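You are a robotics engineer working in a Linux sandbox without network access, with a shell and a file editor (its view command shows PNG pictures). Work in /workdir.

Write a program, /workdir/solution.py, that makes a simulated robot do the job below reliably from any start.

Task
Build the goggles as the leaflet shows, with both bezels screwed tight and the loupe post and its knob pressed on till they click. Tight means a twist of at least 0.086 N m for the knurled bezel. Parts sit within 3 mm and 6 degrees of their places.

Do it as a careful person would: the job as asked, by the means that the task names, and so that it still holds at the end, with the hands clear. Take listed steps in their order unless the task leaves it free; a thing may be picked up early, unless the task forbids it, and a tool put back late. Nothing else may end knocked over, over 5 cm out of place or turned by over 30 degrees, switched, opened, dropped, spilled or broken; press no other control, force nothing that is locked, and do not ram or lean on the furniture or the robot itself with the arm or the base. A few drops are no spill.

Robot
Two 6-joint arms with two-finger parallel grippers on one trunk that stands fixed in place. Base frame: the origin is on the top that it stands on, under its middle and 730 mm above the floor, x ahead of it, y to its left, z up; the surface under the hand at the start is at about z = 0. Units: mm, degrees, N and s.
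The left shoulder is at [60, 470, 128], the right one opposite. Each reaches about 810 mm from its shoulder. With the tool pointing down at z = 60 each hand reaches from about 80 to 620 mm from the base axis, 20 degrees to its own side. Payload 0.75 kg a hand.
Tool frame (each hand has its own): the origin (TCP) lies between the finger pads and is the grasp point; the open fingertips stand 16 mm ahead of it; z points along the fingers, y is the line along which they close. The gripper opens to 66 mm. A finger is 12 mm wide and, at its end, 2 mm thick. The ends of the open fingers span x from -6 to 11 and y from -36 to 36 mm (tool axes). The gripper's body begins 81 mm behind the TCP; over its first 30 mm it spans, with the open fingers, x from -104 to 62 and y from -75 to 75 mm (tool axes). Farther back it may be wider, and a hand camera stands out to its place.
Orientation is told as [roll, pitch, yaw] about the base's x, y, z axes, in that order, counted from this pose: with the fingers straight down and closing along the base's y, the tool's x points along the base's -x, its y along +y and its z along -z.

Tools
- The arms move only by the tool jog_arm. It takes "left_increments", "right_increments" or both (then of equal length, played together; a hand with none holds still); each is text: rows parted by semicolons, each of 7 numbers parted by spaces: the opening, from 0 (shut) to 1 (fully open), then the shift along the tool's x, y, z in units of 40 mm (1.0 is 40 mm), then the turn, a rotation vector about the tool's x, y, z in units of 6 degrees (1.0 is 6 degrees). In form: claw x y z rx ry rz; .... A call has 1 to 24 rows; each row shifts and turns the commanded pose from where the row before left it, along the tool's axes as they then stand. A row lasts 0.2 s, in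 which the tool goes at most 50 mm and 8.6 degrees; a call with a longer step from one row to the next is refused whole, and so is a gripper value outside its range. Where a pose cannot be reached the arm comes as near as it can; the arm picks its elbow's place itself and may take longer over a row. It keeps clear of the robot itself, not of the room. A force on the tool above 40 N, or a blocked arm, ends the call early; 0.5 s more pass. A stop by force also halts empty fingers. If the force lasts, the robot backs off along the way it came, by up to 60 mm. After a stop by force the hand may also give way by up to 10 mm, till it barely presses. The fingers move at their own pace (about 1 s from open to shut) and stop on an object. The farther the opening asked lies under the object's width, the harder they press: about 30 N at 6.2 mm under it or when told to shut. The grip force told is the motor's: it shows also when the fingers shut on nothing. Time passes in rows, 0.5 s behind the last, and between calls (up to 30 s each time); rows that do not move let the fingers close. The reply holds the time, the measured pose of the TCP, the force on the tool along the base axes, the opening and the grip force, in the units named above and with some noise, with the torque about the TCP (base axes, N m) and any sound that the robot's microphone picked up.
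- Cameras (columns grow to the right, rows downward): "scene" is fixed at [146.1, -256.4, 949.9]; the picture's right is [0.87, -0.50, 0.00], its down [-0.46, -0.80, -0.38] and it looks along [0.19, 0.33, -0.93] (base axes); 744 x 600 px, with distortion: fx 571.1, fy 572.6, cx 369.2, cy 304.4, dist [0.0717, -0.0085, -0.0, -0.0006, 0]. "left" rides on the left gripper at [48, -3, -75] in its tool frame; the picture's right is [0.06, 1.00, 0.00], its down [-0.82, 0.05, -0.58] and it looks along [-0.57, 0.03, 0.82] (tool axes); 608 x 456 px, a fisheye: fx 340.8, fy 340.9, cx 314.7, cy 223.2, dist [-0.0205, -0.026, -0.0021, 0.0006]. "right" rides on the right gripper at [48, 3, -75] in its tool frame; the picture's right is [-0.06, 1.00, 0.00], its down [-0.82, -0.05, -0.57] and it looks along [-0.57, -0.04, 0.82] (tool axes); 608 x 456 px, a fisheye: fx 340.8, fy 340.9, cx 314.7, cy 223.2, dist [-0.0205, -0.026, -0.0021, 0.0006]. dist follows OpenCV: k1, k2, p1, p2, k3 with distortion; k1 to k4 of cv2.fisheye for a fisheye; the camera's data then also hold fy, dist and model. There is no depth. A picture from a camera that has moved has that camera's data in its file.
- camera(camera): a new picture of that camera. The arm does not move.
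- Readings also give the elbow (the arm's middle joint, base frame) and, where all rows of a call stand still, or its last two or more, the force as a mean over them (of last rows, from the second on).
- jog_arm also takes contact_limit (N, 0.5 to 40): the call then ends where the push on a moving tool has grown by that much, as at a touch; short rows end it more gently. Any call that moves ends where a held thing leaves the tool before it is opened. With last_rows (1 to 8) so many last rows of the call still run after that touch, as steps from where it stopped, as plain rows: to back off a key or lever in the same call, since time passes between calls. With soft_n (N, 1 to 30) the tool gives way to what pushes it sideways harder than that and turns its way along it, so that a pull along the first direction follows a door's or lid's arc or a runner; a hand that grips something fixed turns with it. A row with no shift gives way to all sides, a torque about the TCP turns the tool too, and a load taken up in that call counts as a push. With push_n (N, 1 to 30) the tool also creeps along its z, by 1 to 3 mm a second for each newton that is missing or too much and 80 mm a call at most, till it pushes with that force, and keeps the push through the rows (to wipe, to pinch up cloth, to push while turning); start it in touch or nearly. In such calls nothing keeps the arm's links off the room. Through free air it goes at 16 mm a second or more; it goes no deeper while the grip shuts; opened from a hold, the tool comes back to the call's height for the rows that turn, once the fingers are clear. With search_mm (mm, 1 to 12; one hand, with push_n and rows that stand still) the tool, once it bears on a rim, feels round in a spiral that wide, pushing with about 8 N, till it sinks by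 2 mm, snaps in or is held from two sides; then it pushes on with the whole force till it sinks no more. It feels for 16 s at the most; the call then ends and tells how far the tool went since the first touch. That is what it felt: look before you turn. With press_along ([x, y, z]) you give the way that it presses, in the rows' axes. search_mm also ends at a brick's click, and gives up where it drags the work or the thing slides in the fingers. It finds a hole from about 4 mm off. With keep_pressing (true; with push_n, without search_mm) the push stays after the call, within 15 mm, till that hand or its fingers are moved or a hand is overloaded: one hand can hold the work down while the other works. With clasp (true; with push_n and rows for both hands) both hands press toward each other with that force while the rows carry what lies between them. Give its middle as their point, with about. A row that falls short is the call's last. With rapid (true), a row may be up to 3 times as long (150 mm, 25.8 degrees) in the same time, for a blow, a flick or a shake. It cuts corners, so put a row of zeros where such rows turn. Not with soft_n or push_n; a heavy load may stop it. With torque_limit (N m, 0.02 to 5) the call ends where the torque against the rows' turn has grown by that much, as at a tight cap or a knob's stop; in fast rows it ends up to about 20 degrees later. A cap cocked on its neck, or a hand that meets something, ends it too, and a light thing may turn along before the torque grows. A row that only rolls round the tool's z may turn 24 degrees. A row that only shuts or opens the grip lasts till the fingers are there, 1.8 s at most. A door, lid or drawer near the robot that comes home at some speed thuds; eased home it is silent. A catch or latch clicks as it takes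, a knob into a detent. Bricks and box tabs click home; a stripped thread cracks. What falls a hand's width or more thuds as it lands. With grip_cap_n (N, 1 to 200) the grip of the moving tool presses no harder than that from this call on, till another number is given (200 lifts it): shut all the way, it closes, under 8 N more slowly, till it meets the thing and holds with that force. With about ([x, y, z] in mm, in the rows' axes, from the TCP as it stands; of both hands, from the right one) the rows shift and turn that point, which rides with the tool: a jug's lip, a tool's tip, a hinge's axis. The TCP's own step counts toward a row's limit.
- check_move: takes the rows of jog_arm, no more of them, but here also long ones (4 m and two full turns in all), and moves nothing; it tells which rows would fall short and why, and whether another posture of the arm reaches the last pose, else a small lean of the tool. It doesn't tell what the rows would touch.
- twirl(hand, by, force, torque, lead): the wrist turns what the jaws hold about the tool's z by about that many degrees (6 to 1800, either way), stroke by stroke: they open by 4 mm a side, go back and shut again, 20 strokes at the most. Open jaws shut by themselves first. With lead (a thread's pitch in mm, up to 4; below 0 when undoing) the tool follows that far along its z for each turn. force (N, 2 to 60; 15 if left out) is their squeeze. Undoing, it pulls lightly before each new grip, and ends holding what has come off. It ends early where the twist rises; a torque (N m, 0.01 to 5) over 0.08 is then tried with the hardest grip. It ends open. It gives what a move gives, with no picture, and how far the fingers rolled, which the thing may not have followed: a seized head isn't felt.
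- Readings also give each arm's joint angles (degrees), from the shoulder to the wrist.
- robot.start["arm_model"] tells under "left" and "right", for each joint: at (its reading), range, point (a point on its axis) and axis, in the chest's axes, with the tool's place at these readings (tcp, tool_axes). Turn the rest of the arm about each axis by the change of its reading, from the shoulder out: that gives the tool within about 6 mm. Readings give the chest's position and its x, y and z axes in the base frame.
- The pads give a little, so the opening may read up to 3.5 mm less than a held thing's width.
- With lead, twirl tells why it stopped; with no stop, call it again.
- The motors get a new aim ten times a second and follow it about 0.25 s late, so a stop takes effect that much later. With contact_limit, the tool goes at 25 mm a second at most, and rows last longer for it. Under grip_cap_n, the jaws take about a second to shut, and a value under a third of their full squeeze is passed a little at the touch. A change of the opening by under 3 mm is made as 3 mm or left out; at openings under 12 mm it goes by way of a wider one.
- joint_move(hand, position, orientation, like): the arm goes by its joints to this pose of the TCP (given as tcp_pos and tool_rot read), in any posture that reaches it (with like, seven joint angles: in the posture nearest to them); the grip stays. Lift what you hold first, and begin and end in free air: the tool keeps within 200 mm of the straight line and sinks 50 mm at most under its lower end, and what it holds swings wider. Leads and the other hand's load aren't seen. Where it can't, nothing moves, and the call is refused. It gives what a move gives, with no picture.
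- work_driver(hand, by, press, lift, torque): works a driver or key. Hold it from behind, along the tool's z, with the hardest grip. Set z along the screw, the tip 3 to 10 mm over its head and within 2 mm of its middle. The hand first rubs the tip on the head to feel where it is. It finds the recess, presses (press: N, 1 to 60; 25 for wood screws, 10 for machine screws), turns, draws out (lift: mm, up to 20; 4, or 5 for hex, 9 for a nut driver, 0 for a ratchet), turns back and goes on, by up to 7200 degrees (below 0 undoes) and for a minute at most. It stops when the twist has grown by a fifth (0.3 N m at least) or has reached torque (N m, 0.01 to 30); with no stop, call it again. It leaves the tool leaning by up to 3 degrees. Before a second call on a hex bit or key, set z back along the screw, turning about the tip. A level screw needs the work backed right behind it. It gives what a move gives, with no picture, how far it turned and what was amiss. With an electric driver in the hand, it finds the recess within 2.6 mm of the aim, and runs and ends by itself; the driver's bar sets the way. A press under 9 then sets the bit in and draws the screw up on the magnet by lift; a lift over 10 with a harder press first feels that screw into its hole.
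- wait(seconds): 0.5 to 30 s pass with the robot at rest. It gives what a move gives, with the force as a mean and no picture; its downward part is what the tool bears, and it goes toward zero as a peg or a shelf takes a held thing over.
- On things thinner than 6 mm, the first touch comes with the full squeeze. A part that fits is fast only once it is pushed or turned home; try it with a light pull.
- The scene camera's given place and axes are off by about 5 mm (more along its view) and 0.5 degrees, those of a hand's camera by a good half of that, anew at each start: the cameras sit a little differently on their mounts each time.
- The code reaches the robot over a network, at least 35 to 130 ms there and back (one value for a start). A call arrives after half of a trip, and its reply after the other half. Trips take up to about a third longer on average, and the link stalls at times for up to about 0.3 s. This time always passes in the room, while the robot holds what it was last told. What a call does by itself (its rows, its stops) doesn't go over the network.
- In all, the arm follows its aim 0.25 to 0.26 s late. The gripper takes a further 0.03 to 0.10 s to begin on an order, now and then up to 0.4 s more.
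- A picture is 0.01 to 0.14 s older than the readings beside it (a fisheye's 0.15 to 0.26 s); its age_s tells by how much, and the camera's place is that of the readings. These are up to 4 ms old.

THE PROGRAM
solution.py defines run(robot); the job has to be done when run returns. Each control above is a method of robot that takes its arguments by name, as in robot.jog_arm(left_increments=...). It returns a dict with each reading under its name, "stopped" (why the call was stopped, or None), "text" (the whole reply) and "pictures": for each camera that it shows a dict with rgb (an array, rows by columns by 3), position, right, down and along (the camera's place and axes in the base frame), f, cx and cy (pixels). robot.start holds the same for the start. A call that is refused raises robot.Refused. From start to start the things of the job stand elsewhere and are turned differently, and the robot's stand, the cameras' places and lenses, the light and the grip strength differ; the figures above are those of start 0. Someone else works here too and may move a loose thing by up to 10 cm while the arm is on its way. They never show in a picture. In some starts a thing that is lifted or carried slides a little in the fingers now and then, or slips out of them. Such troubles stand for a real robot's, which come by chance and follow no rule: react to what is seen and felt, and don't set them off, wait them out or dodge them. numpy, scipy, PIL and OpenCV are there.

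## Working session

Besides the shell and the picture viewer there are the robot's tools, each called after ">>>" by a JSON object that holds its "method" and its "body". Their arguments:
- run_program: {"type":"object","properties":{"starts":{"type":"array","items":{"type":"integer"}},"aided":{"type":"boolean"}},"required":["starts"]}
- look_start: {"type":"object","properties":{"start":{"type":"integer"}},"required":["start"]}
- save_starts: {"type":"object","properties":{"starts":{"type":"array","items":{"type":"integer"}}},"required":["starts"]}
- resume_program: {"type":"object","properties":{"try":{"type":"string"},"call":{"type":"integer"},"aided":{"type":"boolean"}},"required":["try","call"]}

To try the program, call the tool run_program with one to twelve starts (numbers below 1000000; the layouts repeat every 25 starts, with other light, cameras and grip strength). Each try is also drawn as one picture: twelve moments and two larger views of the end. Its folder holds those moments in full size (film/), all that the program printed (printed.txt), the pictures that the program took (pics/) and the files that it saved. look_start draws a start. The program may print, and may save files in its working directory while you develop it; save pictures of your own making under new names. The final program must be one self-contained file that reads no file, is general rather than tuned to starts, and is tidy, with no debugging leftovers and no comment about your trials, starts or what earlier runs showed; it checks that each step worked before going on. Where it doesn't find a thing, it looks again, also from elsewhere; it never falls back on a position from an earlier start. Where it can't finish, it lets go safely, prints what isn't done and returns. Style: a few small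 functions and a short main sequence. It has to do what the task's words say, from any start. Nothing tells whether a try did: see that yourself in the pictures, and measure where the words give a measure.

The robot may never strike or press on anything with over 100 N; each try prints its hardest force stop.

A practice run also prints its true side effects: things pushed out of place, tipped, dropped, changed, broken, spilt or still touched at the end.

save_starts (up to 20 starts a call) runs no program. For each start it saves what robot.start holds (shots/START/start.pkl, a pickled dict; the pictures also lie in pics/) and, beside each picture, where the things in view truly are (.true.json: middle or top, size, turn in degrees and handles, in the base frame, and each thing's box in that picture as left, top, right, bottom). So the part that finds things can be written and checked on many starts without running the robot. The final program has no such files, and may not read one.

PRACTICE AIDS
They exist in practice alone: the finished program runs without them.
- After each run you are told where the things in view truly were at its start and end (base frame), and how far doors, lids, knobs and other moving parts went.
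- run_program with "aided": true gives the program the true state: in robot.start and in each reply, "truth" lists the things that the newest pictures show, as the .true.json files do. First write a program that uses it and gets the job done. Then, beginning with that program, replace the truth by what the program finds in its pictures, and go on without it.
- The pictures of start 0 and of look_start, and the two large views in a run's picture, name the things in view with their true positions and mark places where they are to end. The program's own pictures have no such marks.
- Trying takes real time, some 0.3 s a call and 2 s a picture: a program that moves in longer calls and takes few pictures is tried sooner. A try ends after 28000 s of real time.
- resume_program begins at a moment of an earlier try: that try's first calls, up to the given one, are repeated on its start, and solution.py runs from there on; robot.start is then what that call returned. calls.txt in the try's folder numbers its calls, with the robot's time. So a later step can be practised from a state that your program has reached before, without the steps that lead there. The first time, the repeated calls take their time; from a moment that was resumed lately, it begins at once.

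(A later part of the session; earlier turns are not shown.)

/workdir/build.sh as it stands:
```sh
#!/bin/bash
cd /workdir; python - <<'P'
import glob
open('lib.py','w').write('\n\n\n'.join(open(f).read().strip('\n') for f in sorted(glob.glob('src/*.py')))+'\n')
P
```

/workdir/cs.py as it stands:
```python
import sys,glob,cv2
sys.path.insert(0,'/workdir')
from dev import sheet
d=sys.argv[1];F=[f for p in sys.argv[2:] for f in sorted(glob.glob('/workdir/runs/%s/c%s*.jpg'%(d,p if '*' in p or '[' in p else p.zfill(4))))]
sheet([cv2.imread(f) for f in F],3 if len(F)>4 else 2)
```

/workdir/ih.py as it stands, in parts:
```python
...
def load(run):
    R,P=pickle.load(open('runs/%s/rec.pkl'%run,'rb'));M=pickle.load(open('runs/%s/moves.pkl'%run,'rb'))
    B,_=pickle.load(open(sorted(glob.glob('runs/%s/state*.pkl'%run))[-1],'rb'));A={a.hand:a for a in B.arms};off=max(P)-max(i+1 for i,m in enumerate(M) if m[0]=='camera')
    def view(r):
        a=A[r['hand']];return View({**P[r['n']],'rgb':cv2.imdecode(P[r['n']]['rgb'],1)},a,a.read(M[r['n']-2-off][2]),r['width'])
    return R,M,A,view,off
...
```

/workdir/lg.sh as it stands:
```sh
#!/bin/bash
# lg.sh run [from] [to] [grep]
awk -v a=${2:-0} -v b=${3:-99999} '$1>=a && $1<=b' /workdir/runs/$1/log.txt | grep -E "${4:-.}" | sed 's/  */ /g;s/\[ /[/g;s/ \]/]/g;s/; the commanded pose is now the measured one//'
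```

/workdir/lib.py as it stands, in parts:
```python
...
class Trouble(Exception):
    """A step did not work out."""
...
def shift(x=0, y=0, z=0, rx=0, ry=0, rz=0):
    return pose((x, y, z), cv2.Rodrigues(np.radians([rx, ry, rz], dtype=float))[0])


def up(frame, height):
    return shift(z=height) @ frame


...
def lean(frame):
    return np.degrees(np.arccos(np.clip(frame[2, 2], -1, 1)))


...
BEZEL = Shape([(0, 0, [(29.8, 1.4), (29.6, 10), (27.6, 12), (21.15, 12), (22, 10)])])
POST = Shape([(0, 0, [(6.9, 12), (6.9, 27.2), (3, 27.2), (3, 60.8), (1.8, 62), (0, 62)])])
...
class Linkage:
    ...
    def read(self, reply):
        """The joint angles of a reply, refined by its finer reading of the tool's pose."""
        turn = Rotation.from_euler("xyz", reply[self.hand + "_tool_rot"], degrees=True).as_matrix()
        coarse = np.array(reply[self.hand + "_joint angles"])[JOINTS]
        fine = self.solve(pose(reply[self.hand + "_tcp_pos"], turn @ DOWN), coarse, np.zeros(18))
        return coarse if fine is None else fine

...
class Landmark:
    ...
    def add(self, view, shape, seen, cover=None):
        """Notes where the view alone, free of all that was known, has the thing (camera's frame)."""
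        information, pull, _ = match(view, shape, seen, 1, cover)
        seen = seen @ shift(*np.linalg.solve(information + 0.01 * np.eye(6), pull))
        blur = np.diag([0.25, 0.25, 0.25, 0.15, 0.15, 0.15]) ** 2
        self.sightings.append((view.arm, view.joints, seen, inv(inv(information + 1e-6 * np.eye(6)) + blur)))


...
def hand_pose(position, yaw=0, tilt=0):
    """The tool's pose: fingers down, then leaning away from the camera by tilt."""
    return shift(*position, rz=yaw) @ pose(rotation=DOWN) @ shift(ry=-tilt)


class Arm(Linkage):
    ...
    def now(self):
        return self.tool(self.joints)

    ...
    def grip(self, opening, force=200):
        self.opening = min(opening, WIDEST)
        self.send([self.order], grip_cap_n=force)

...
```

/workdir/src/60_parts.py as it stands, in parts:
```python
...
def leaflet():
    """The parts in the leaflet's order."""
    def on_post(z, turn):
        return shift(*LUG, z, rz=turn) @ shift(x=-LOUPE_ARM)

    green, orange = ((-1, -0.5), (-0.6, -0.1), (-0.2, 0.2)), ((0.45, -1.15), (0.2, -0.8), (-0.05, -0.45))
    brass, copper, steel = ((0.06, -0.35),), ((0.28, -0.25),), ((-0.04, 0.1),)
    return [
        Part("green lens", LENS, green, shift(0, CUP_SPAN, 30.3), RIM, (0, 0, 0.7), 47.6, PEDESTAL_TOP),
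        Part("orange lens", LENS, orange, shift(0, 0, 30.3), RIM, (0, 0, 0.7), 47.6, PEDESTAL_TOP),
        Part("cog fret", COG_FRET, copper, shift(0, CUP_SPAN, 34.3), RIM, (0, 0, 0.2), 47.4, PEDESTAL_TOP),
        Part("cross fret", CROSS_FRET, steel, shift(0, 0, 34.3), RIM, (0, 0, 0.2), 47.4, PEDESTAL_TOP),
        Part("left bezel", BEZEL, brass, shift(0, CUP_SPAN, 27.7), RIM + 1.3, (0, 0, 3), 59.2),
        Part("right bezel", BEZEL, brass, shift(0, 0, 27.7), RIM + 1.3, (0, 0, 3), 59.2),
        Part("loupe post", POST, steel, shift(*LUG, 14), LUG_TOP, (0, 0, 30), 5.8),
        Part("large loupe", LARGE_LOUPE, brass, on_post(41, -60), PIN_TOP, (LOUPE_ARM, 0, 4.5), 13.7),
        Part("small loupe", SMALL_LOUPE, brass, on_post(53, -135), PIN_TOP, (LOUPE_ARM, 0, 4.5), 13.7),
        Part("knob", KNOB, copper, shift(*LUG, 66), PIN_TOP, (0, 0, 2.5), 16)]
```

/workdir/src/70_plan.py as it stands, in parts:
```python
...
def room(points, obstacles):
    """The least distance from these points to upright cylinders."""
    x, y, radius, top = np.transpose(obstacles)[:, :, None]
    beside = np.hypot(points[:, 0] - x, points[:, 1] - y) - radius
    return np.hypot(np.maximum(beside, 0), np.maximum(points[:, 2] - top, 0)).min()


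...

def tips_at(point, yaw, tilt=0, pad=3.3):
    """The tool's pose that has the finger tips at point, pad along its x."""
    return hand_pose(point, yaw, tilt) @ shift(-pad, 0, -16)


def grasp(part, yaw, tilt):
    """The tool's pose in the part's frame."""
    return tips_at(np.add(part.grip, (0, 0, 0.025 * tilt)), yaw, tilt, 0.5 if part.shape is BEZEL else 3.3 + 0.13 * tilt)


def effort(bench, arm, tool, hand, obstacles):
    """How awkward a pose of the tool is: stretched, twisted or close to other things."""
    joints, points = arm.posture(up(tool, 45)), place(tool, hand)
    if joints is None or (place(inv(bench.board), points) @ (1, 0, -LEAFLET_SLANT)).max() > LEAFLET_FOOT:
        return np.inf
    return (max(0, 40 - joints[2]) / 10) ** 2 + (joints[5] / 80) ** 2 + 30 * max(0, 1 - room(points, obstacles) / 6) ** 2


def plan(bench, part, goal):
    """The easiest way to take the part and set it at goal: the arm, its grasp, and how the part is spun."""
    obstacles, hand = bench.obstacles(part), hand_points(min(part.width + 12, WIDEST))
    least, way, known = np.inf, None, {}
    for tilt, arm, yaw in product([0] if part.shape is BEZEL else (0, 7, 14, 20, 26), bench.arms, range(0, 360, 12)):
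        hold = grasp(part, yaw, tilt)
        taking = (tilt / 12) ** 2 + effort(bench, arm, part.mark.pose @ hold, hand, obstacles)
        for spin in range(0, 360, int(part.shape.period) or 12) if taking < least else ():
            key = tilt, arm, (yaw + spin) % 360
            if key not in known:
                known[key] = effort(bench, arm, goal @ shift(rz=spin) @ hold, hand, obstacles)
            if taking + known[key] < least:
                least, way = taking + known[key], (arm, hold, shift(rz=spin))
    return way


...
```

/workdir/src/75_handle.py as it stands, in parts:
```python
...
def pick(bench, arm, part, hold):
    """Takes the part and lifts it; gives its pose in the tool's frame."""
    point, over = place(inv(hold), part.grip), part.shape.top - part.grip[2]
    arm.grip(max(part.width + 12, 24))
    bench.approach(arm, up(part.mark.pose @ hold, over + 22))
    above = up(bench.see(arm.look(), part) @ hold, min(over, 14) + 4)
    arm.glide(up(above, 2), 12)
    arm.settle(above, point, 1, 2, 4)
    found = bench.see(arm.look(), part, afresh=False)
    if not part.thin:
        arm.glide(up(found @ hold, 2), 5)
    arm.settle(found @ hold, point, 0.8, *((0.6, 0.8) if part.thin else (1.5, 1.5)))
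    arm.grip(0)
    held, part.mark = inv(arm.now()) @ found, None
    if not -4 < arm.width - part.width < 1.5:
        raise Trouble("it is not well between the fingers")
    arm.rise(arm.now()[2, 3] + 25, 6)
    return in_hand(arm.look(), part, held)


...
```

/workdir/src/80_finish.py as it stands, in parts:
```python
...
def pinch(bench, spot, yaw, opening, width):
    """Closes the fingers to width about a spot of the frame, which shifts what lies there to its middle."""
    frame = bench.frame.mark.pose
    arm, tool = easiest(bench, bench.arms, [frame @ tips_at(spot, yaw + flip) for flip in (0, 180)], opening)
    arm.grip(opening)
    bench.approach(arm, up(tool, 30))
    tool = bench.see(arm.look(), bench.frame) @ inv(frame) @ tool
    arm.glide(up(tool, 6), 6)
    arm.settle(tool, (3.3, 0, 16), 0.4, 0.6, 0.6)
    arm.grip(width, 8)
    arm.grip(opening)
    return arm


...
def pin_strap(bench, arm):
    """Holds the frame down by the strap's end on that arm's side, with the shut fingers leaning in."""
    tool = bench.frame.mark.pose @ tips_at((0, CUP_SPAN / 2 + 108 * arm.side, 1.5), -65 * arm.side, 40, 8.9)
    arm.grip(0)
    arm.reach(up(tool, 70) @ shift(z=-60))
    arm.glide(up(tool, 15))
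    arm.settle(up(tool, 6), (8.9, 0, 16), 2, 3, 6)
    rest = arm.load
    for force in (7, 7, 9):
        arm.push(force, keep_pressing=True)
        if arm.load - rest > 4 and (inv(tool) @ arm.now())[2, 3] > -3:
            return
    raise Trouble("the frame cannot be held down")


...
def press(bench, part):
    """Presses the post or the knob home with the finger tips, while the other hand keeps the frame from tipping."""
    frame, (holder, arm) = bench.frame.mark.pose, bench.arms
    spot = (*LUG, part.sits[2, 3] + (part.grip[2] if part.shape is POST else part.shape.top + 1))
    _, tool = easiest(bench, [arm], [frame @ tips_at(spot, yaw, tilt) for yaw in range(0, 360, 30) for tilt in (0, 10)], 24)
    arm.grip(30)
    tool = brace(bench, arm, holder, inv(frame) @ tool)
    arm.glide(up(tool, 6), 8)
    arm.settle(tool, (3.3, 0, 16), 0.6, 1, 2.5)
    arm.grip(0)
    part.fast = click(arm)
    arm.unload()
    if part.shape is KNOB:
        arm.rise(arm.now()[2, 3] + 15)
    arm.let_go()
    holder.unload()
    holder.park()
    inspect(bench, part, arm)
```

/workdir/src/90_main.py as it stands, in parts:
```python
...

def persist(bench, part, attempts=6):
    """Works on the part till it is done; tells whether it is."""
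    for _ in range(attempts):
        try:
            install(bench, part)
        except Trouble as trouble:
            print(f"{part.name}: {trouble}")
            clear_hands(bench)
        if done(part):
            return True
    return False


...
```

>>> {"method": "run_program", "body": {"starts": [2,9,12,14]}}

```text
start 2: the program ran to its end; ended at 740 s after 672 calls; force stops 0; side effects: none; picture: runs/034_start2/film.png
truly, at the start (base frame, mm): goggle frame middle [325.0, 50.0, 27.0], turned -90.0 degrees; green lens middle [350.0, -165.0, 21.0], turned -90.0 degrees; orange lens middle [415.0, 220.0, 21.0], turned -90.0 degrees; copper cog fret middle [415.0, -110.0, 21.0], turned -90.0 degrees; silver cross fret middle [350.0, 265.0, 21.0], turned -90.0 degrees; large loupe middle [455.0, 37.0, 15.0], turned -4.0 degrees; small loupe middle [479.0, -111.0, 15.0], turned -110.0 degrees; knurled bezel middle [275.0, 225.0, 15.0], turned -90.0 degrees; knurled bezel middle [241.0, -208.0, 15.0], turned -128.0 degrees; loupe post middle [440.0, -35.0, 40.0], turned -90.0 degrees; copper knob middle [485.0, -177.0, 17.0], turned -17.0 degrees; beige project board middle [370.0, 50.0, 10.0], turned -90.0 degrees; goggles leaflet middle [640.0, 50.0, 133.0], turned -90.0 degrees
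truly, at the end (base frame, mm): goggle frame middle [326.0, 50.0, 27.0], turned -91.0 degrees; green lens middle [327.0, 89.0, 41.0], turned -79.0 degrees; orange lens middle [325.0, 11.0, 41.0], turned -115.0 degrees; copper cog fret middle [327.0, 89.0, 44.0], turned -91.0 degrees; silver cross fret middle [325.0, 11.0, 44.0], turned -91.0 degrees; large loupe middle [334.0, -4.0, 56.0], turned -61.0 degrees; small loupe middle [364.0, -10.0, 69.0], turned -133.0 degrees; knurled bezel middle [327.0, 89.0, 43.0], turned -117.0 degrees; knurled bezel middle [325.0, 11.0, 43.0], turned -144.0 degrees; loupe post middle [347.0, -27.0, 54.0], turned -84.0 degrees; copper knob middle [347.0, -27.0, 83.0], turned -19.0 degrees
small loupe: the frame is out of reach
The goggles are built.

start 9: the program ran to its end; ended at 743 s after 650 calls; force stops 0; side effects: none; picture: runs/034_start9/film.png
truly, at the start (base frame, mm): goggle frame middle [325.0, 50.0, 27.0], turned -90.0 degrees; green lens middle [350.0, -165.0, 21.0], turned -90.0 degrees; orange lens middle [415.0, 220.0, 21.0], turned -90.0 degrees; copper cog fret middle [415.0, -110.0, 21.0], turned -90.0 degrees; silver cross fret middle [350.0, 265.0, 21.0], turned -90.0 degrees; large loupe middle [449.0, 41.0, 15.0], turned 91.0 degrees; small loupe middle [504.0, 241.0, 15.0], turned -121.0 degrees; knurled bezel middle [275.0, 225.0, 15.0], turned -90.0 degrees; knurled bezel middle [262.0, -219.0, 15.0], turned -112.0 degrees; loupe post middle [440.0, -35.0, 40.0], turned -90.0 degrees; copper knob middle [518.0, -112.0, 17.0], turned 8.0 degrees; beige project board middle [370.0, 50.0, 10.0], turned -90.0 degrees; goggles leaflet middle [645.0, 59.0, 133.0], turned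 -91.0 degrees
truly, at the end (base frame, mm): goggle frame middle [326.0, 51.0, 27.0], turned -88.0 degrees; green lens middle [326.0, 90.0, 41.0], turned -79.0 degrees; orange lens middle [328.0, 12.0, 41.0], turned -114.0 degrees; copper cog fret middle [325.0, 90.0, 44.0], turned -88.0 degrees; silver cross fret middle [328.0, 12.0, 44.0], turned -89.0 degrees; large loupe middle [337.0, -3.0, 56.0], turned -58.0 degrees; small loupe middle [367.0, -8.0, 69.0], turned -133.0 degrees; knurled bezel middle [325.0, 90.0, 43.0], turned -106.0 degrees; knurled bezel middle [327.0, 12.0, 43.0], turned -112.0 degrees; loupe post middle [351.0, -26.0, 54.0], turned -81.0 degrees; copper knob middle [351.0, -26.0, 83.0], turned 0.0 degrees
The goggles are built.

start 12: the program ran to its end; ended at 742 s after 614 calls; force stops 0; side effects: none; picture: runs/034_start12/film.png
truly, at the start (base frame, mm): goggle frame middle [325.0, 50.0, 27.0], turned -90.0 degrees; green lens middle [350.0, -165.0, 21.0], turned -90.0 degrees; orange lens middle [415.0, 220.0, 21.0], turned -90.0 degrees; copper cog fret middle [415.0, -110.0, 21.0], turned -90.0 degrees; silver cross fret middle [350.0, 265.0, 21.0], turned -90.0 degrees; large loupe middle [436.0, 65.0, 15.0], turned -70.0 degrees; small loupe middle [467.0, 164.0, 15.0], turned -173.0 degrees; knurled bezel middle [275.0, 225.0, 15.0], turned -90.0 degrees; knurled bezel middle [255.0, -215.0, 15.0], turned -172.0 degrees; loupe post middle [440.0, -35.0, 40.0], turned -90.0 degrees; copper knob middle [509.0, -134.0, 17.0], turned 72.0 degrees; beige project board middle [370.0, 50.0, 10.0], turned -90.0 degrees; goggles leaflet middle [640.0, 38.0, 133.0], turned -90.0 degrees
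truly, at the end (base frame, mm): goggle frame middle [329.0, 51.0, 27.0], turned -86.0 degrees; green lens middle [326.0, 89.0, 41.0], turned -74.0 degrees; orange lens middle [332.0, 12.0, 41.0], turned -115.0 degrees; copper cog fret middle [326.0, 90.0, 44.0], turned -85.0 degrees; silver cross fret middle [332.0, 12.0, 44.0], turned -87.0 degrees; large loupe middle [342.0, -2.0, 56.0], turned -56.0 degrees; small loupe middle [372.0, -6.0, 69.0], turned -130.0 degrees; knurled bezel middle [326.0, 90.0, 43.0], turned -106.0 degrees; knurled bezel middle [332.0, 12.0, 43.0], turned 175.0 degrees; loupe post middle [357.0, -24.0, 54.0], turned -90.0 degrees; copper knob middle [357.0, -24.0, 83.0], turned 52.0 degrees
The goggles are built.

start 14: the program ran to its end; ended at 835 s after 684 calls; force stops 0; side effects: none; picture: runs/034_start14/film.png
truly, at the start (base frame, mm): goggle frame middle [325.0, 50.0, 27.0], turned -90.0 degrees; green lens middle [350.0, -165.0, 21.0], turned -90.0 degrees; orange lens middle [415.0, 220.0, 21.0], turned -90.0 degrees; copper cog fret middle [415.0, -110.0, 21.0], turned -90.0 degrees; silver cross fret middle [350.0, 265.0, 21.0], turned -90.0 degrees; large loupe middle [436.0, 65.0, 15.0], turned -70.0 degrees; small loupe middle [416.0, 331.0, 15.0], turned 17.0 degrees; knurled bezel middle [221.0, 248.0, 15.0], turned -8.0 degrees; knurled bezel middle [489.0, -128.0, 15.0], turned 99.0 degrees; loupe post middle [440.0, -35.0, 40.0], turned -90.0 degrees; copper knob middle [219.0, -128.0, 17.0], turned -93.0 degrees; beige project board middle [370.0, 50.0, 10.0], turned -90.0 degrees; goggles leaflet middle [645.0, 91.0, 133.0], turned -89.0 degrees
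truly, at the end (base frame, mm): goggle frame middle [330.0, 47.0, 27.0], turned -89.0 degrees; green lens middle [329.0, 86.0, 41.0], turned -79.0 degrees; orange lens middle [330.0, 8.0, 41.0], turned -113.0 degrees; copper cog fret middle [329.0, 86.0, 44.0], turned -89.0 degrees; silver cross fret middle [331.0, 9.0, 44.0], turned -89.0 degrees; large loupe middle [340.0, -6.0, 56.0], turned -60.0 degrees; small loupe middle [370.0, -11.0, 69.0], turned -134.0 degrees; knurled bezel middle [329.0, 86.0, 43.0], turned -22.0 degrees; knurled bezel middle [331.0, 8.0, 43.0], turned 85.0 degrees; loupe post middle [353.0, -29.0, 54.0], turned -85.0 degrees; copper knob middle [353.0, -29.0, 83.0], turned -104.0 degrees
truly, parts that move: light switch rocker turns from -7 (shut) to 7 (open) degrees: 7 at the start, 7 to 7 on the way, 7 at the end
loupe post: it is not well between the fingers
The goggles are built.
```

```bash
cd /workdir; cp lib.py good2.py; for s in 2 9 12 14; do echo "--- $s"; ./lg.sh 034_start$s 0 9999 'TROUBLE|LOST|LOCATE|PINCH|INSPECT|!|==|END|FAILED' | cut -c1-170; done
```

```text
--- 2
50 == 0 green lens t=261
92 INSPECT green lens 0.76 [0.31 -0.17 0.81 0.] [-0. -0.31 -0.17 0.55 -0.59]
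92 == 1 orange lens t=346
133 INSPECT orange lens 0.84 [0.28 0.46 3.07 0.] [-0.26 -0.1 0.46 -1.28 2.79]
133 == 2 cog fret t=407
170 INSPECT cog fret 0.74 [0.17 0.13 1.14 0.04] [-0.04 0.16 0.13 -0.22 1.11]
170 == 3 cross fret t=477
206 INSPECT cross fret 0.8 [0.36 0.63 0.92 -0.19] [-0.32 0.16 0.63 0.9 0.19]
206 == 4 left bezel t=544
277 INSPECT left bezel 0.64 [0.13 4.3 1.46 0.] [-0.04 0.12 4.3 1.39 0.47]
302 ! left stopped in row 15 (left hand): the torque grew by the amount asked None []
317 INSPECT left bezel 0.69 [0.19 0.56 1.18 0.] [-0.13 -0.14 0.56 -1.17 0.07]
317 == 5 right bezel t=891
364 INSPECT right bezel 0.67 [0.21 3.76 0.65 0.] [-0.1 0.19 3.76 -0.36 -0.54]
403 ! right stopped in row 15 (right hand): the torque grew by the amount asked None []
419 INSPECT right bezel 0.63 [0.27 0.76 0.84 0.] [-0.08 0.26 0.76 0.8 -0.23]
419 == 6 loupe post t=1234
452 ! right None snap []
463 INSPECT loupe post 0.59 [0.63 0.79 0.36 0.] [0.03 0.63 0.79 0.22 -0.29]
463 == 7 large loupe t=1321
507 INSPECT large loupe 0.73 [0.26 2. 3.19 -0.52] [-0.2 0.16 2. -1.23 -2.95]
507 == 8 small loupe t=1398
558 INSPECT small loupe 0.71 [0.38 1.8 2.38 2.28] [-0.28 -0.26 1.8 0.01 -2.38]
558 == 9 knob t=1489
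600 INSPECT knob 0.45 [0.87 2.25 0.82 0.] [-0.43 0.76 2.25 -0.06 0.82]
622 ! right None snap []
637 INSPECT knob 0.48 [0.89 3.65 2.26 0.] [-0.63 0.63 3.65 -1.05 -1.99]
645 INSPECT knob 0.52 [0.58 -0.59 1.03 0.] [-0.3 0.49 -0.59 -0.65 0.79]
645 == 7 large loupe t=1680
655 INSPECT large loupe 0.73 [0.39 1.3 2.19 -0.35] [-0.34 0.18 1.3 -1.72 -1.36]
655 == 8 small loupe t=1694
665 INSPECT small loupe 0.74 [0.2 1.32 0.65 2.64] [-0.19 -0.06 1.32 0.12 -0.63]
665 PINCH [53.11 -6.99 54.8] -135.0 66 23.2
665 TROUBLE lib.Trouble: the frame is out of reach
672 END t=1716
--- 9
50 == 0 green lens t=263
84 INSPECT green lens 0.83 [0.39 -0.66 0.79 0.] [0.33 -0.21 -0.66 -0.22 -0.76]
84 == 1 orange lens t=339
119 INSPECT orange lens 0.85 [0.39 -0.34 0.45 0.] [0.15 -0.36 -0.34 0.18 0.41]
119 == 2 cog fret t=398
166 INSPECT cog fret 0.75 [0.39 -0.16 1.02 0.21] [-0.19 -0.34 -0.16 -0.65 0.79]
166 == 3 cross fret t=484
203 INSPECT cross fret 0.8 [0.06 -0.35 1.01 -0.14] [0.06 0. -0.35 0.1 -1.12]
203 == 4 left bezel t=552
240 INSPECT left bezel 0.72 [0.23 3.31 0.18 0.] [0.05 -0.23 3.31 0.11 0.14]
268 ! left stopped in row 15 (left hand): the torque grew by the amount asked None []
283 INSPECT left bezel 0.72 [0.21 0.62 0.46 0.] [-0.16 -0.15 0.62 -0.11 0.44]
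283 == 5 right bezel t=857
329 INSPECT right bezel 0.69 [0.15 3.32 0.73 0.] [-0.04 0.14 3.32 0.71 -0.17]
360 ! right stopped in row 15 (right hand): the torque grew by the amount asked None []
376 INSPECT right bezel 0.67 [0.18 0.04 0.96 0.] [0.08 0.16 0.04 0.7 -0.65]
376 == 6 loupe post t=1163
417 ! right None snap []
428 INSPECT loupe post 0.65 [0.36 0.51 0.57 0.] [0.08 0.35 0.51 0.21 -0.52]
428 == 7 large loupe t=1272
469 INSPECT large loupe 0.61 [0.38 1.2 3.49 -0.28] [-0.04 0.38 1.2 -0.16 -3.49]
469 == 8 small loupe t=1358
517 INSPECT small loupe 0.78 [0.31 1.51 2.81 0.51] [-0.27 0.16 1.51 1.06 -2.6]
517 == 9 knob t=1439
555 INSPECT knob 0.62 [0.69 1.45 2.1 0.] [-0.56 0.41 1.45 1.32 1.64]
579 ! right None snap []
594 INSPECT knob 0.57 [0.5 0.04 1.08 0.] [-0.36 0.35 0.04 0.97 0.48]
594 == 7 large loupe t=1628
604 INSPECT large loupe 0.65 [0.25 2.22 2.15 -2.73] [0.04 0.25 2.22 -0.27 -2.14]
604 PINCH [-0. 0.01 42.8] -60.0 66 33.2
638 INSPECT large loupe 0.68 [0.16 1.88 2. -0.07] [0.08 0.13 1.88 -1.08 -1.69]
638 == 8 small loupe t=1686
648 INSPECT small loupe 0.72 [0.61 2.16 1.48 -0.25] [-0.05 -0.61 2.16 0.77 -1.26]
650 END t=1703
--- 12
50 == 0 green lens t=263
92 INSPECT green lens 0.83 [0.49 -0.19 1.66 0.] [0.03 -0.49 -0.19 -1.65 -0.13]
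92 == 1 orange lens t=344
127 INSPECT orange lens 0.75 [0.13 0.18 1.8 0.] [-0.01 -0.13 0.18 1.63 -0.78]
127 == 2 cog fret t=407
166 INSPECT cog fret 0.78 [0.31 -0.36 1.15 0.38] [0.26 -0.18 -0.36 -0.97 0.62]
166 == 3 cross fret t=475
203 INSPECT cross fret 0.77 [0.3 0.32 1.01 0.14] [0.12 -0.27 0.32 0.66 -0.91]
203 == 4 left bezel t=543
242 INSPECT left bezel 0.7 [0.29 4.37 1.03 0.] [-0.18 0.23 4.37 0.39 0.96]
267 ! left stopped in row 15 (left hand): the torque grew by the amount asked None []
275 ! right None None ["right hand out of reach, approached as far as the arm can: row 2 (row 2: the arm can't take that pose from this posture; short by 4.0 mm and 1.0 d
282 INSPECT left bezel 0.71 [0.29 1.29 0.72 0.] [-0.17 0.24 1.29 0.05 0.72]
282 == 5 right bezel t=856
321 INSPECT right bezel 0.65 [0.08 4.43 1.47 0.] [0.04 -0.07 4.43 -1.45 -0.25]
349 ! right stopped in row 15 (right hand): the torque grew by the amount asked None []
365 INSPECT right bezel 0.67 [0.12 1.18 0.25 0.] [-0.06 0.1 1.18 -0.02 -0.25]
365 == 6 loupe post t=1150
395 ! right None snap []
406 INSPECT loupe post 0.61 [0.11 1.52 0.3 0.] [-0.09 0.06 1.52 -0.17 -0.24]
406 == 7 large loupe t=1250
460 INSPECT large loupe 0.67 [0.32 2.51 3.32 0.28] [0.27 0.16 2.51 0.64 -3.26]
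460 == 8 small loupe t=1344
509 INSPECT small loupe 0.76 [0.08 2.73 3.52 0.36] [0.07 0.03 2.73 0.81 -3.42]
509 == 9 knob t=1427
548 INSPECT knob 0.52 [0.52 3.79 2.95 0.] [-0.48 -0.21 3.79 2.91 -0.46]
577 ! right None snap []
592 INSPECT knob 0.59 [0.19 -0.41 2.25 0.] [-0.17 0.08 -0.41 0.29 2.23]
592 == 7 large loupe t=1643
602 INSPECT large loupe 0.67 [0.26 1.82 1.21 -0.36] [0.23 -0.12 1.82 1.03 -0.63]
602 == 8 small loupe t=1659
612 INSPECT small loupe 0.77 [0.17 2.87 1.46 0.33] [0.15 -0.08 2.87 -0.11 -1.45]
614 END t=1677
--- 14
50 == 0 green lens t=262
88 INSPECT green lens 0.83 [0.32 -0.17 0.99 0.] [0.2 -0.25 -0.17 -0.97 0.19]
88 == 1 orange lens t=352
123 INSPECT orange lens 0.77 [0.32 0.9 2.75 0.] [-0.32 -0.07 0.9 2.44 -1.27]
123 == 2 cog fret t=411
159 INSPECT cog fret 0.75 [0.44 0.06 1.28 -0.06] [0.39 0.19 0.06 -0.73 -1.06]
159 == 3 cross fret t=482
201 INSPECT cross fret 0.82 [0.51 0.71 1.86 0.07] [0.05 0.51 0.71 1.59 -1.31]
201 == 4 left bezel t=552
242 INSPECT left bezel 0.69 [0.27 4.69 1.52 0.] [-0.21 0.17 4.69 0.71 1.34]
269 ! left stopped in row 15 (left hand): the torque grew by the amount asked None []
284 INSPECT left bezel 0.69 [0.17 1.2 0.61 0.] [-0.03 0.17 1.2 0.28 0.54]
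284 == 5 right bezel t=890
330 INSPECT right bezel 0.67 [0.19 3.55 0.23 0.] [0.02 0.18 3.55 0.07 -0.22]
365 ! right stopped in row 17 (right hand): the torque grew by the amount asked None []
376 ! right stopped in row 3 (right hand): the torque grew by the amount asked None []
392 INSPECT right bezel 0.61 [0.15 0.89 0.39 0.] [-0.06 0.13 0.89 -0.11 0.37]
392 == 6 loupe post t=1293
404 TROUBLE lib.Trouble: it is not well between the fingers
410 LOCATE loupe post
493 ! right None snap []
504 INSPECT loupe post 0.67 [0.4 1.12 0.45 0.] [0.13 0.38 1.12 0.16 -0.42]
504 == 7 large loupe t=1523
545 INSPECT large loupe 0.73 [0.29 2.82 3.28 -0.54] [-0.11 0.27 2.82 0.37 -3.26]
545 == 8 small loupe t=1606
585 INSPECT small loupe 0.73 [0.24 2.98 3.84 -0.59] [-0.2 -0.13 2.98 0.56 -3.79]
585 == 9 knob t=1678
625 INSPECT knob 0.63 [0.5 2.02 3.02 0.] [-0.06 0.49 2.02 2.8 1.13]
647 ! right None snap []
662 INSPECT knob 0.63 [0.14 1.26 1.05 0.] [-0.08 0.11 1.26 0.05 -1.05]
662 == 7 large loupe t=1864
672 INSPECT large loupe 0.68 [0.17 2.87 2.06 -0.72] [0.02 -0.17 2.87 0.08 -2.05]
672 == 8 small loupe t=1883
682 INSPECT small loupe 0.73 [0.34 2.76 1.64 -0.14] [-0.1 -0.32 2.76 0.46 -1.58]
684 END t=1902
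```

View /workdir/runs/034_start14/film.png

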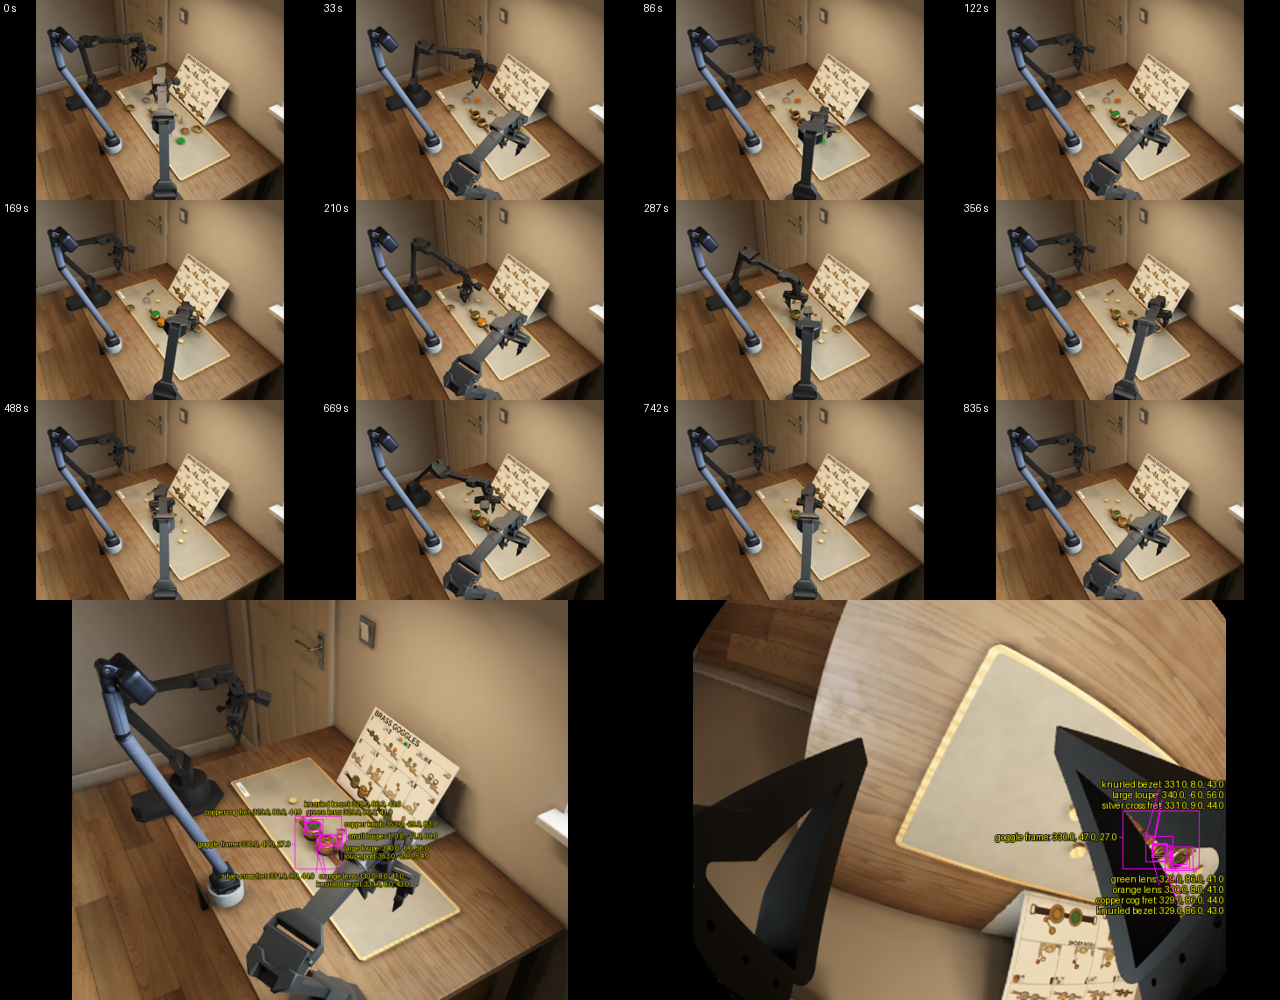

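```bash
cd /workdir; ./lg.sh 034_start14 330 505 | cut -c1-190; python cs.py 034_start14 '039*' '040*' 
```

```text
330 see frame 0.68 moved [0.11 -0.28 -0.07 -0. -0.04 0.06] own [0.14 0.14 -0.63 0.11 -0.13]
330 see frame 0.71 moved [0.12 0.14 -0. -0.02 -0.03 -0.02] own [0.18 0.12 0. -0.11 -0.15]
330 INSPECT right bezel 0.67 [0.19 3.55 0.23 0.] [0.02 0.18 3.55 0.07 -0.22]
339 settle 1 [-0.04 -0.31 5.06] ang [-3.17 1.01 2.07] F 0.2
340 push 7 went [8.54 -7.12 -5.46] F 6.4
342 see frame 0.68 moved [-0.37 -0.18 0.01 -0.02 0.07 -0.2] own [-0.05 -0.01 -0.5 -0.15 0.15]
349 settle 6 [0.48 0.14 -0.2] ang [-0.63 -0.16 -0.16] F -1.0
350 settle 0 [-0.46 0.23 -0.19] ang [-0.13 -0.08 -0.1] F -0.9
351 roll 200 went 199.46 Mz 0.01 0.04 w 58.6 F 0.4
352 stroke False
356 settle 4 [0.03 -0.04 -0.51] ang [0.17 0.2 0.51] F -0.4
357 roll 200 went 199.53 Mz 0.0 0.04 w 57.8 F 0.0
358 stroke False
360 settle 2 [-0.44 -0.07 1.09] ang [0.16 0.3 1.1] F 0.5
361 roll 200 went 199.15 Mz 0.01 0.0 w 57.6 F -0.5
362 stroke False
364 settle 2 [-0.75 -0.18 0.29] ang [0.14 0.3 1.71] F -0.9
365 ! right stopped in row 17 (right hand): the torque grew by the amount asked None []
365 roll 200 went 161.89 Mz -0.04 -0.19 w 57.4 F 4.0
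369 roll 3 went 2.44 Mz 0.03 0.06 w 56.5 F 5.4
370 stroke False
375 settle 5 [-0.14 -0.34 -0.12] ang [0.33 0.29 2.31] F -0.2
376 ! right stopped in row 3 (right hand): the torque grew by the amount asked None []
376 roll 200 went 1.37 Mz -0.02 -0.13 w 58.5 F 1.2
380 roll 3 went 0.83 Mz 0.04 0.29 w 57.7 F 4.2
381 stroke True
392 see frame 0.7 moved [1.24 0.1 0.04 0.01 0. 0.21] own [-0.05 -0.01 -0.37 -0.12 0.18]
392 see frame 0.69 moved [0.33 -0.06 -0.06 -0.01 0.01 0.08] own [0.28 0.04 -0.38 0.05 0.07]
392 INSPECT right bezel 0.61 [0.15 0.89 0.39 0.] [-0.06 0.13 0.89 -0.11 0.37]
392 DONE right bezel
392 == 6 loupe post t=1293
392 plan loupe post ('right', 'tilt 7', 'yaws 48 59') 0s
392 plan loupe post ('right', 'tilt 7', 'yaws 48 59') 0s
398 see loupe post 0.63 moved [-0.12 0.08 -0.29 -0.05 -0. -0.03] own [0.18 0.04 -0.47 -0.18 -0.17]
400 settle 1 [-0.68 0.53 2.39] ang [-0.21 -0.13 0.01] F 0.2
402 see loupe post 0.68 moved [-0.14 -0.22 0.08 -0.05 0.02 0.15] own [-0.18 -0.18 0.21 -0.24 0.1]
403 settle 0 [-0.22 -0.45 -0.6] ang [0.1 0.1 0.11] F 0.1
404 TROUBLE lib.Trouble: it is not well between the fingers
410 LOCATE loupe post
460 found [437.48 -32.94 9.1] 0.09 7
460 plan loupe post ('right', 'tilt 7', 'yaws 48 59') 0s
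460 plan loupe post ('right', 'tilt 7', 'yaws 48 59') 0s
466 see loupe post 0.6 moved [-0.29 0.08 -0.08 -0.09 0.05 0.02] own [0.03 -0.04 0.12 -0.14 -0.11]
467 settle 0 [0.61 -0.36 0.52] ang [0.07 0.22 0.07] F 2.1
469 see loupe post 0.61 moved [-0.25 -0.26 0.07 -0.03 0.02 0.13] own [-0.29 -0.23 0.22 -0.15 0.09]
473 settle 3 [0.37 -0.44 -0.44] ang [-0.03 0.18 0.07] F 1.6
477 inhand 0.67 w 4.8 [-0.86 0.23 -0.01 -0.03 -0.17 -0.] at [3.52 -0.03 15.14]
482 inhand 0.69 w 4.8 [0. -0.03 -0.01 0.02 -0.08 0.] at [3.53 -0.05 15.15]
482 see frame 0.7 moved [-0.55 0. 0.1 0.12 -0. -0.04] own [-0.07 0.23 -0.35 0.38 0.23]
487 lower True 4 [-0.1 -0.43 -4.23] ang [-0.13 0.02 -0.06] F 1.5
488 push 3 went [0.39 0.69 -6.] F 8.6
489 push 6 went [0.1 0. -0.] F 7.7
490 push 9 went [0.1 0.1 -0.1] F 11.7
491 push 12 went [0.1 0.2 -0.] F 13.6
492 push 15 went [0.1 0.09 -0.11] F 16.3
493 ! right None snap []
493 push 18 went [0.1 -0.01 -1.] F 18.6
494 push 18 went [0.1 0.1 -0.] F 18.4
504 see frame 0.72 moved [0.65 0.33 -0.03 -0.06 -0.01 0.15] own [-0.01 0.12 -0.39 0.03 0.14]
504 see frame 0.77 moved [0.05 -0.02 -0.04 -0.04 0.02 0.06] own [0.01 -0.11 -0.12 -0.18 0.11]
504 INSPECT loupe post 0.67 [0.4 1.12 0.45 0.] [0.13 0.38 1.12 0.16 -0.42]
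504 DONE loupe post
504 == 7 large loupe t=1523
504 plan large loupe ('left', 'tilt 7', 'yaws -58 -49') 0s
504 plan large loupe ('left', 'tilt 7', 'yaws -58 -49') 0s
```

```bash
cd /workdir; python mv.py 034_start14 400 411; cat mv.py; ./lg.sh 034_start14 0 51 survey
```

```text
400 r jog 1 cmd [-0.07 -0.    0.39 -0.   -0.4 ] dj [-0.01  0.    0.43 -0.   -0.44] tip [436.8 -31.5  59.7] F 0.2 M -0.03 
401 r jog 1 cmd [0. 0. 0. 0. 0.] dj [-0.   -0.   -0.01  0.    0.02] tip [436.8 -31.5  59.8] F 0.3 M -0.02 
403 r jog 4 cmd [-0.01  2.73  1.86 -0.28 -2.43] dj [ 0.01  0.8   2.52 -0.33 -3.04] tip [437.1 -32.6  38.8] F 0.1 M -0.01 
404 r jog 1 cmd [0. 0. 0. 0. 0.] dj [ 0.    0.28 -0.08  0.09  0.11] tip [436.5 -32.8  36.4] F 2.7 M 0.0 
406 l jog 1 cmd [0. 0. 0. 0. 0.] dj [ 0.03 -0.11  0.01  0.01  0.  ] tip [223.7 403.  241.3] F 1.4 M 0.0 
407 l jog 4 cmd [ 0.02  1.62 -7.06 -0.    5.58] dj [-0.06  0.85 -6.01  0.01  4.96] tip [223.  403.5 269.5] F -3.0 M -0.02 
408 r joi 1 cmd [0. 0. 0. 0. 0.] dj [ 0.    0.05 -0.13 -0.    0.17] tip [436.4 -32.9  36.5] F -1.3 M 0.04 
409 r jog 1 cmd [0. 0. 0. 0. 0.] dj [-0.01 -0.11  0.23  0.1  -0.02] tip [435.7 -33.3  36.3] F -1.5 M 0.0 
410 r jog 4 cmd [ 0.02 -1.74 -4.5   0.01  5.39] dj [-0.   -0.74 -3.66  0.    4.8 ] tip [435.  -34.4  62.4] F -2.4 M 0.01 
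411 r jog 4 cmd [  0.04   2.04 -11.25   0.01  11.51] dj [  0.04   1.18 -12.97  -0.22  12.29] tip [435.  -35.5 118.5] F -2.4 M 0.01 
from dev import *
d=sys.argv[1];a,b=int(sys.argv[2]),int(sys.argv[3]);n=int(d.split('start')[1])
M=pickle.load(open('runs/%s/moves.pkl'%d,'rb'));off=int(sys.argv[4]) if len(sys.argv)>4 else 0
B,_=pickle.load(open(sorted(glob.glob('runs/%s/state*.pkl'%d))[-1],'rb'));A={x.hand:x for x in B.arms};last={}
for i in range(a-1,b+1):
    k,kw,r=M[i-1-off]
    if k=='camera': continue
    h=kw.get('hand') or ('left' if 'left_increments' in kw else 'right');x=A[h];j=x.read(r);p=place(x.tool(j),(3,0,16))
    if h in last:
        rows=np.array([[float(v) for v in row.split()] for row in kw[h+'_increments'].split(';')]) if k=='jog_arm' else np.zeros((1,7))
        T=x.told(last[h][0]);dj=x.solve(T@shift(*rows.sum(0)[1:]*[40,40,40,6,6,6]),last[h][0],np.zeros(18))-last[h][0]
        print(i,h[0],k[:3],len(rows),'cmd',dj[:5],'dj',(j-last[h][0])[:5],'tip',np.round(p,1),'F',r[h+'_contact_force'][2],'M',r[h+'_moment'][2],{a:b for a,b in kw.items() if a in('push_n','torque_limit')} or '')
    last[h]=j,p
50 survey frame [321 12 9] green l [348 -164 19] orange [410 222 19] cog fre [413 -109 19] cross f [345 267 19] left be [215 249 9] right b [487 -126 9] loupe p [437 -33 9] large l [426 83 9] small l [391 327 9] knob [216 -128 9]
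```

View /workdir/pics/m.png

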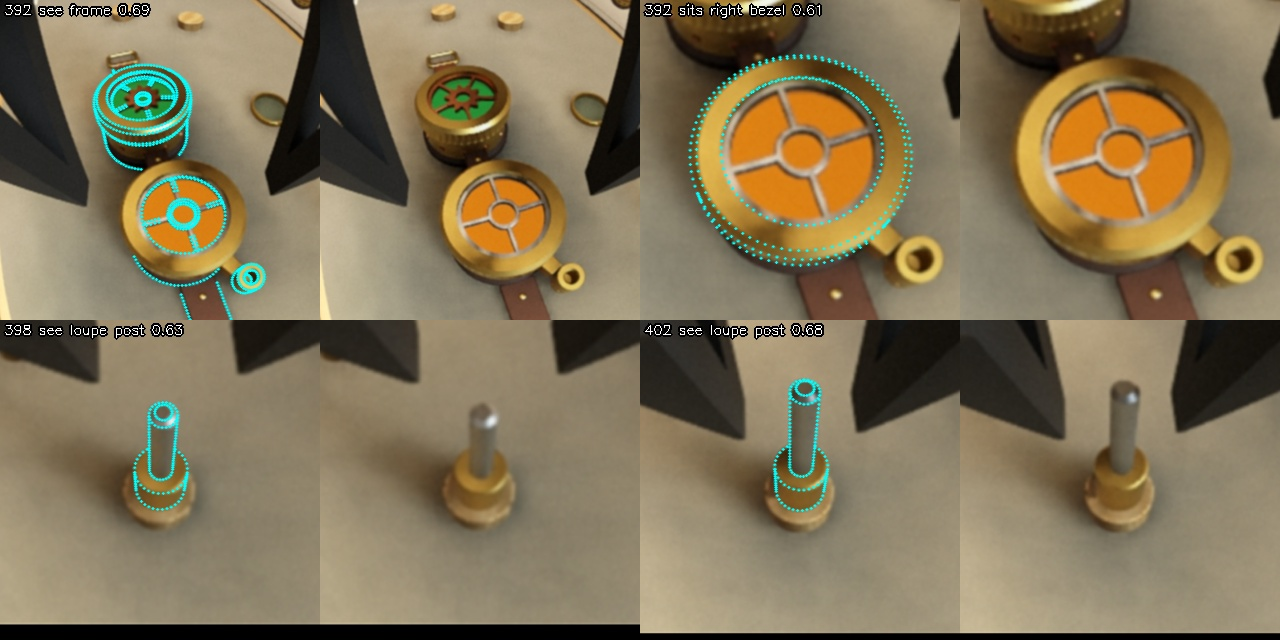

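```bash
cd /workdir; python - <<'P'
import pickle
M=pickle.load(open('runs/034_start14/moves.pkl','rb'));print(M[403][2]['right_gripper_width'])
def sub(f,a,b):
    s=open('src/'+f).read();assert s.count(a)==1,(f,a);open('src/'+f,'w').write(s.replace(a,b))
sub('70_plan.py','''def tips_at(point, yaw, tilt=0, pad=3.3):
    """The tool's pose that has the finger tips at point, pad along its x."""
    return hand_pose(point, yaw, tilt) @ shift(-pad, 0, -16)
''','''def tips_at(point, yaw, tilt=0, pad=None):
    """The tool's pose that has the finger tips at point, pad along its x: near their lower corner if they lean."""
    pad = 3.3 + 0.13 * tilt if pad is None else pad
    return up(hand_pose(point, yaw, tilt) @ shift(-pad, 0, -16), 0.025 * tilt)
''')
sub('70_plan.py','tips_at(np.add(part.grip, (0, 0, 0.025 * tilt)), yaw, tilt, 0.5 if part.shape is BEZEL else 3.3 + 0.13 * tilt)','tips_at(part.grip, yaw, tilt, 0.5 if part.shape is BEZEL else None)')
sub('70_plan.py','''    return (max(0, 40 - joints[2]) / 10) ** 2 + (joints[5] / 80) ** 2 + 30 * max(0, 1 - room(points, obstacles) / 6) ** 2
''','''    strains = [(180 - lean(tool)) / 17, max(0, 40 - joints[2]) / 10, joints[5] / 80, max(0, 6 - room(points, obstacles)) / 1.1]
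    return np.square(strains).sum()
''')
sub('70_plan.py','stretched, twisted or close','leaning, stretched, twisted or close')
sub('70_plan.py','(tilt / 12) ** 2 + effort','effort')
sub('80_finish.py','[frame @ tips_at(spot, yaw + flip) for flip in (0, 180)], opening)','[frame @ tips_at(spot, yaw + flip, tilt) for flip in (0, 180) for tilt in (0, 8, 16)], opening)')
sub('80_finish.py','arm.side, 1.5), -65','arm.side, 0.5), -65')
sub('60_parts.py','(0, 0, 30), 5.8','(0, 0, 31.5), 5.8')
sub('80_finish.py','(part.grip[2] if part.shape is POST','(part.grip[2] if part.shape is POST')
sub('75_handle.py','''    held, part.mark = inv(arm.now()) @ found, None
    if not -4 < arm.width - part.width < 1.5:
        raise Trouble("it is not well between the fingers")
''','''    if not -4 < arm.width - part.width < 1.5:
        raise Trouble("it is not well between the fingers")
    held, part.mark = inv(arm.now()) @ found, None
''')
sub('90_main.py','attempts=6','attempts=8')
P
./build.sh; python -c "import lib"
```

```text
12.6
```

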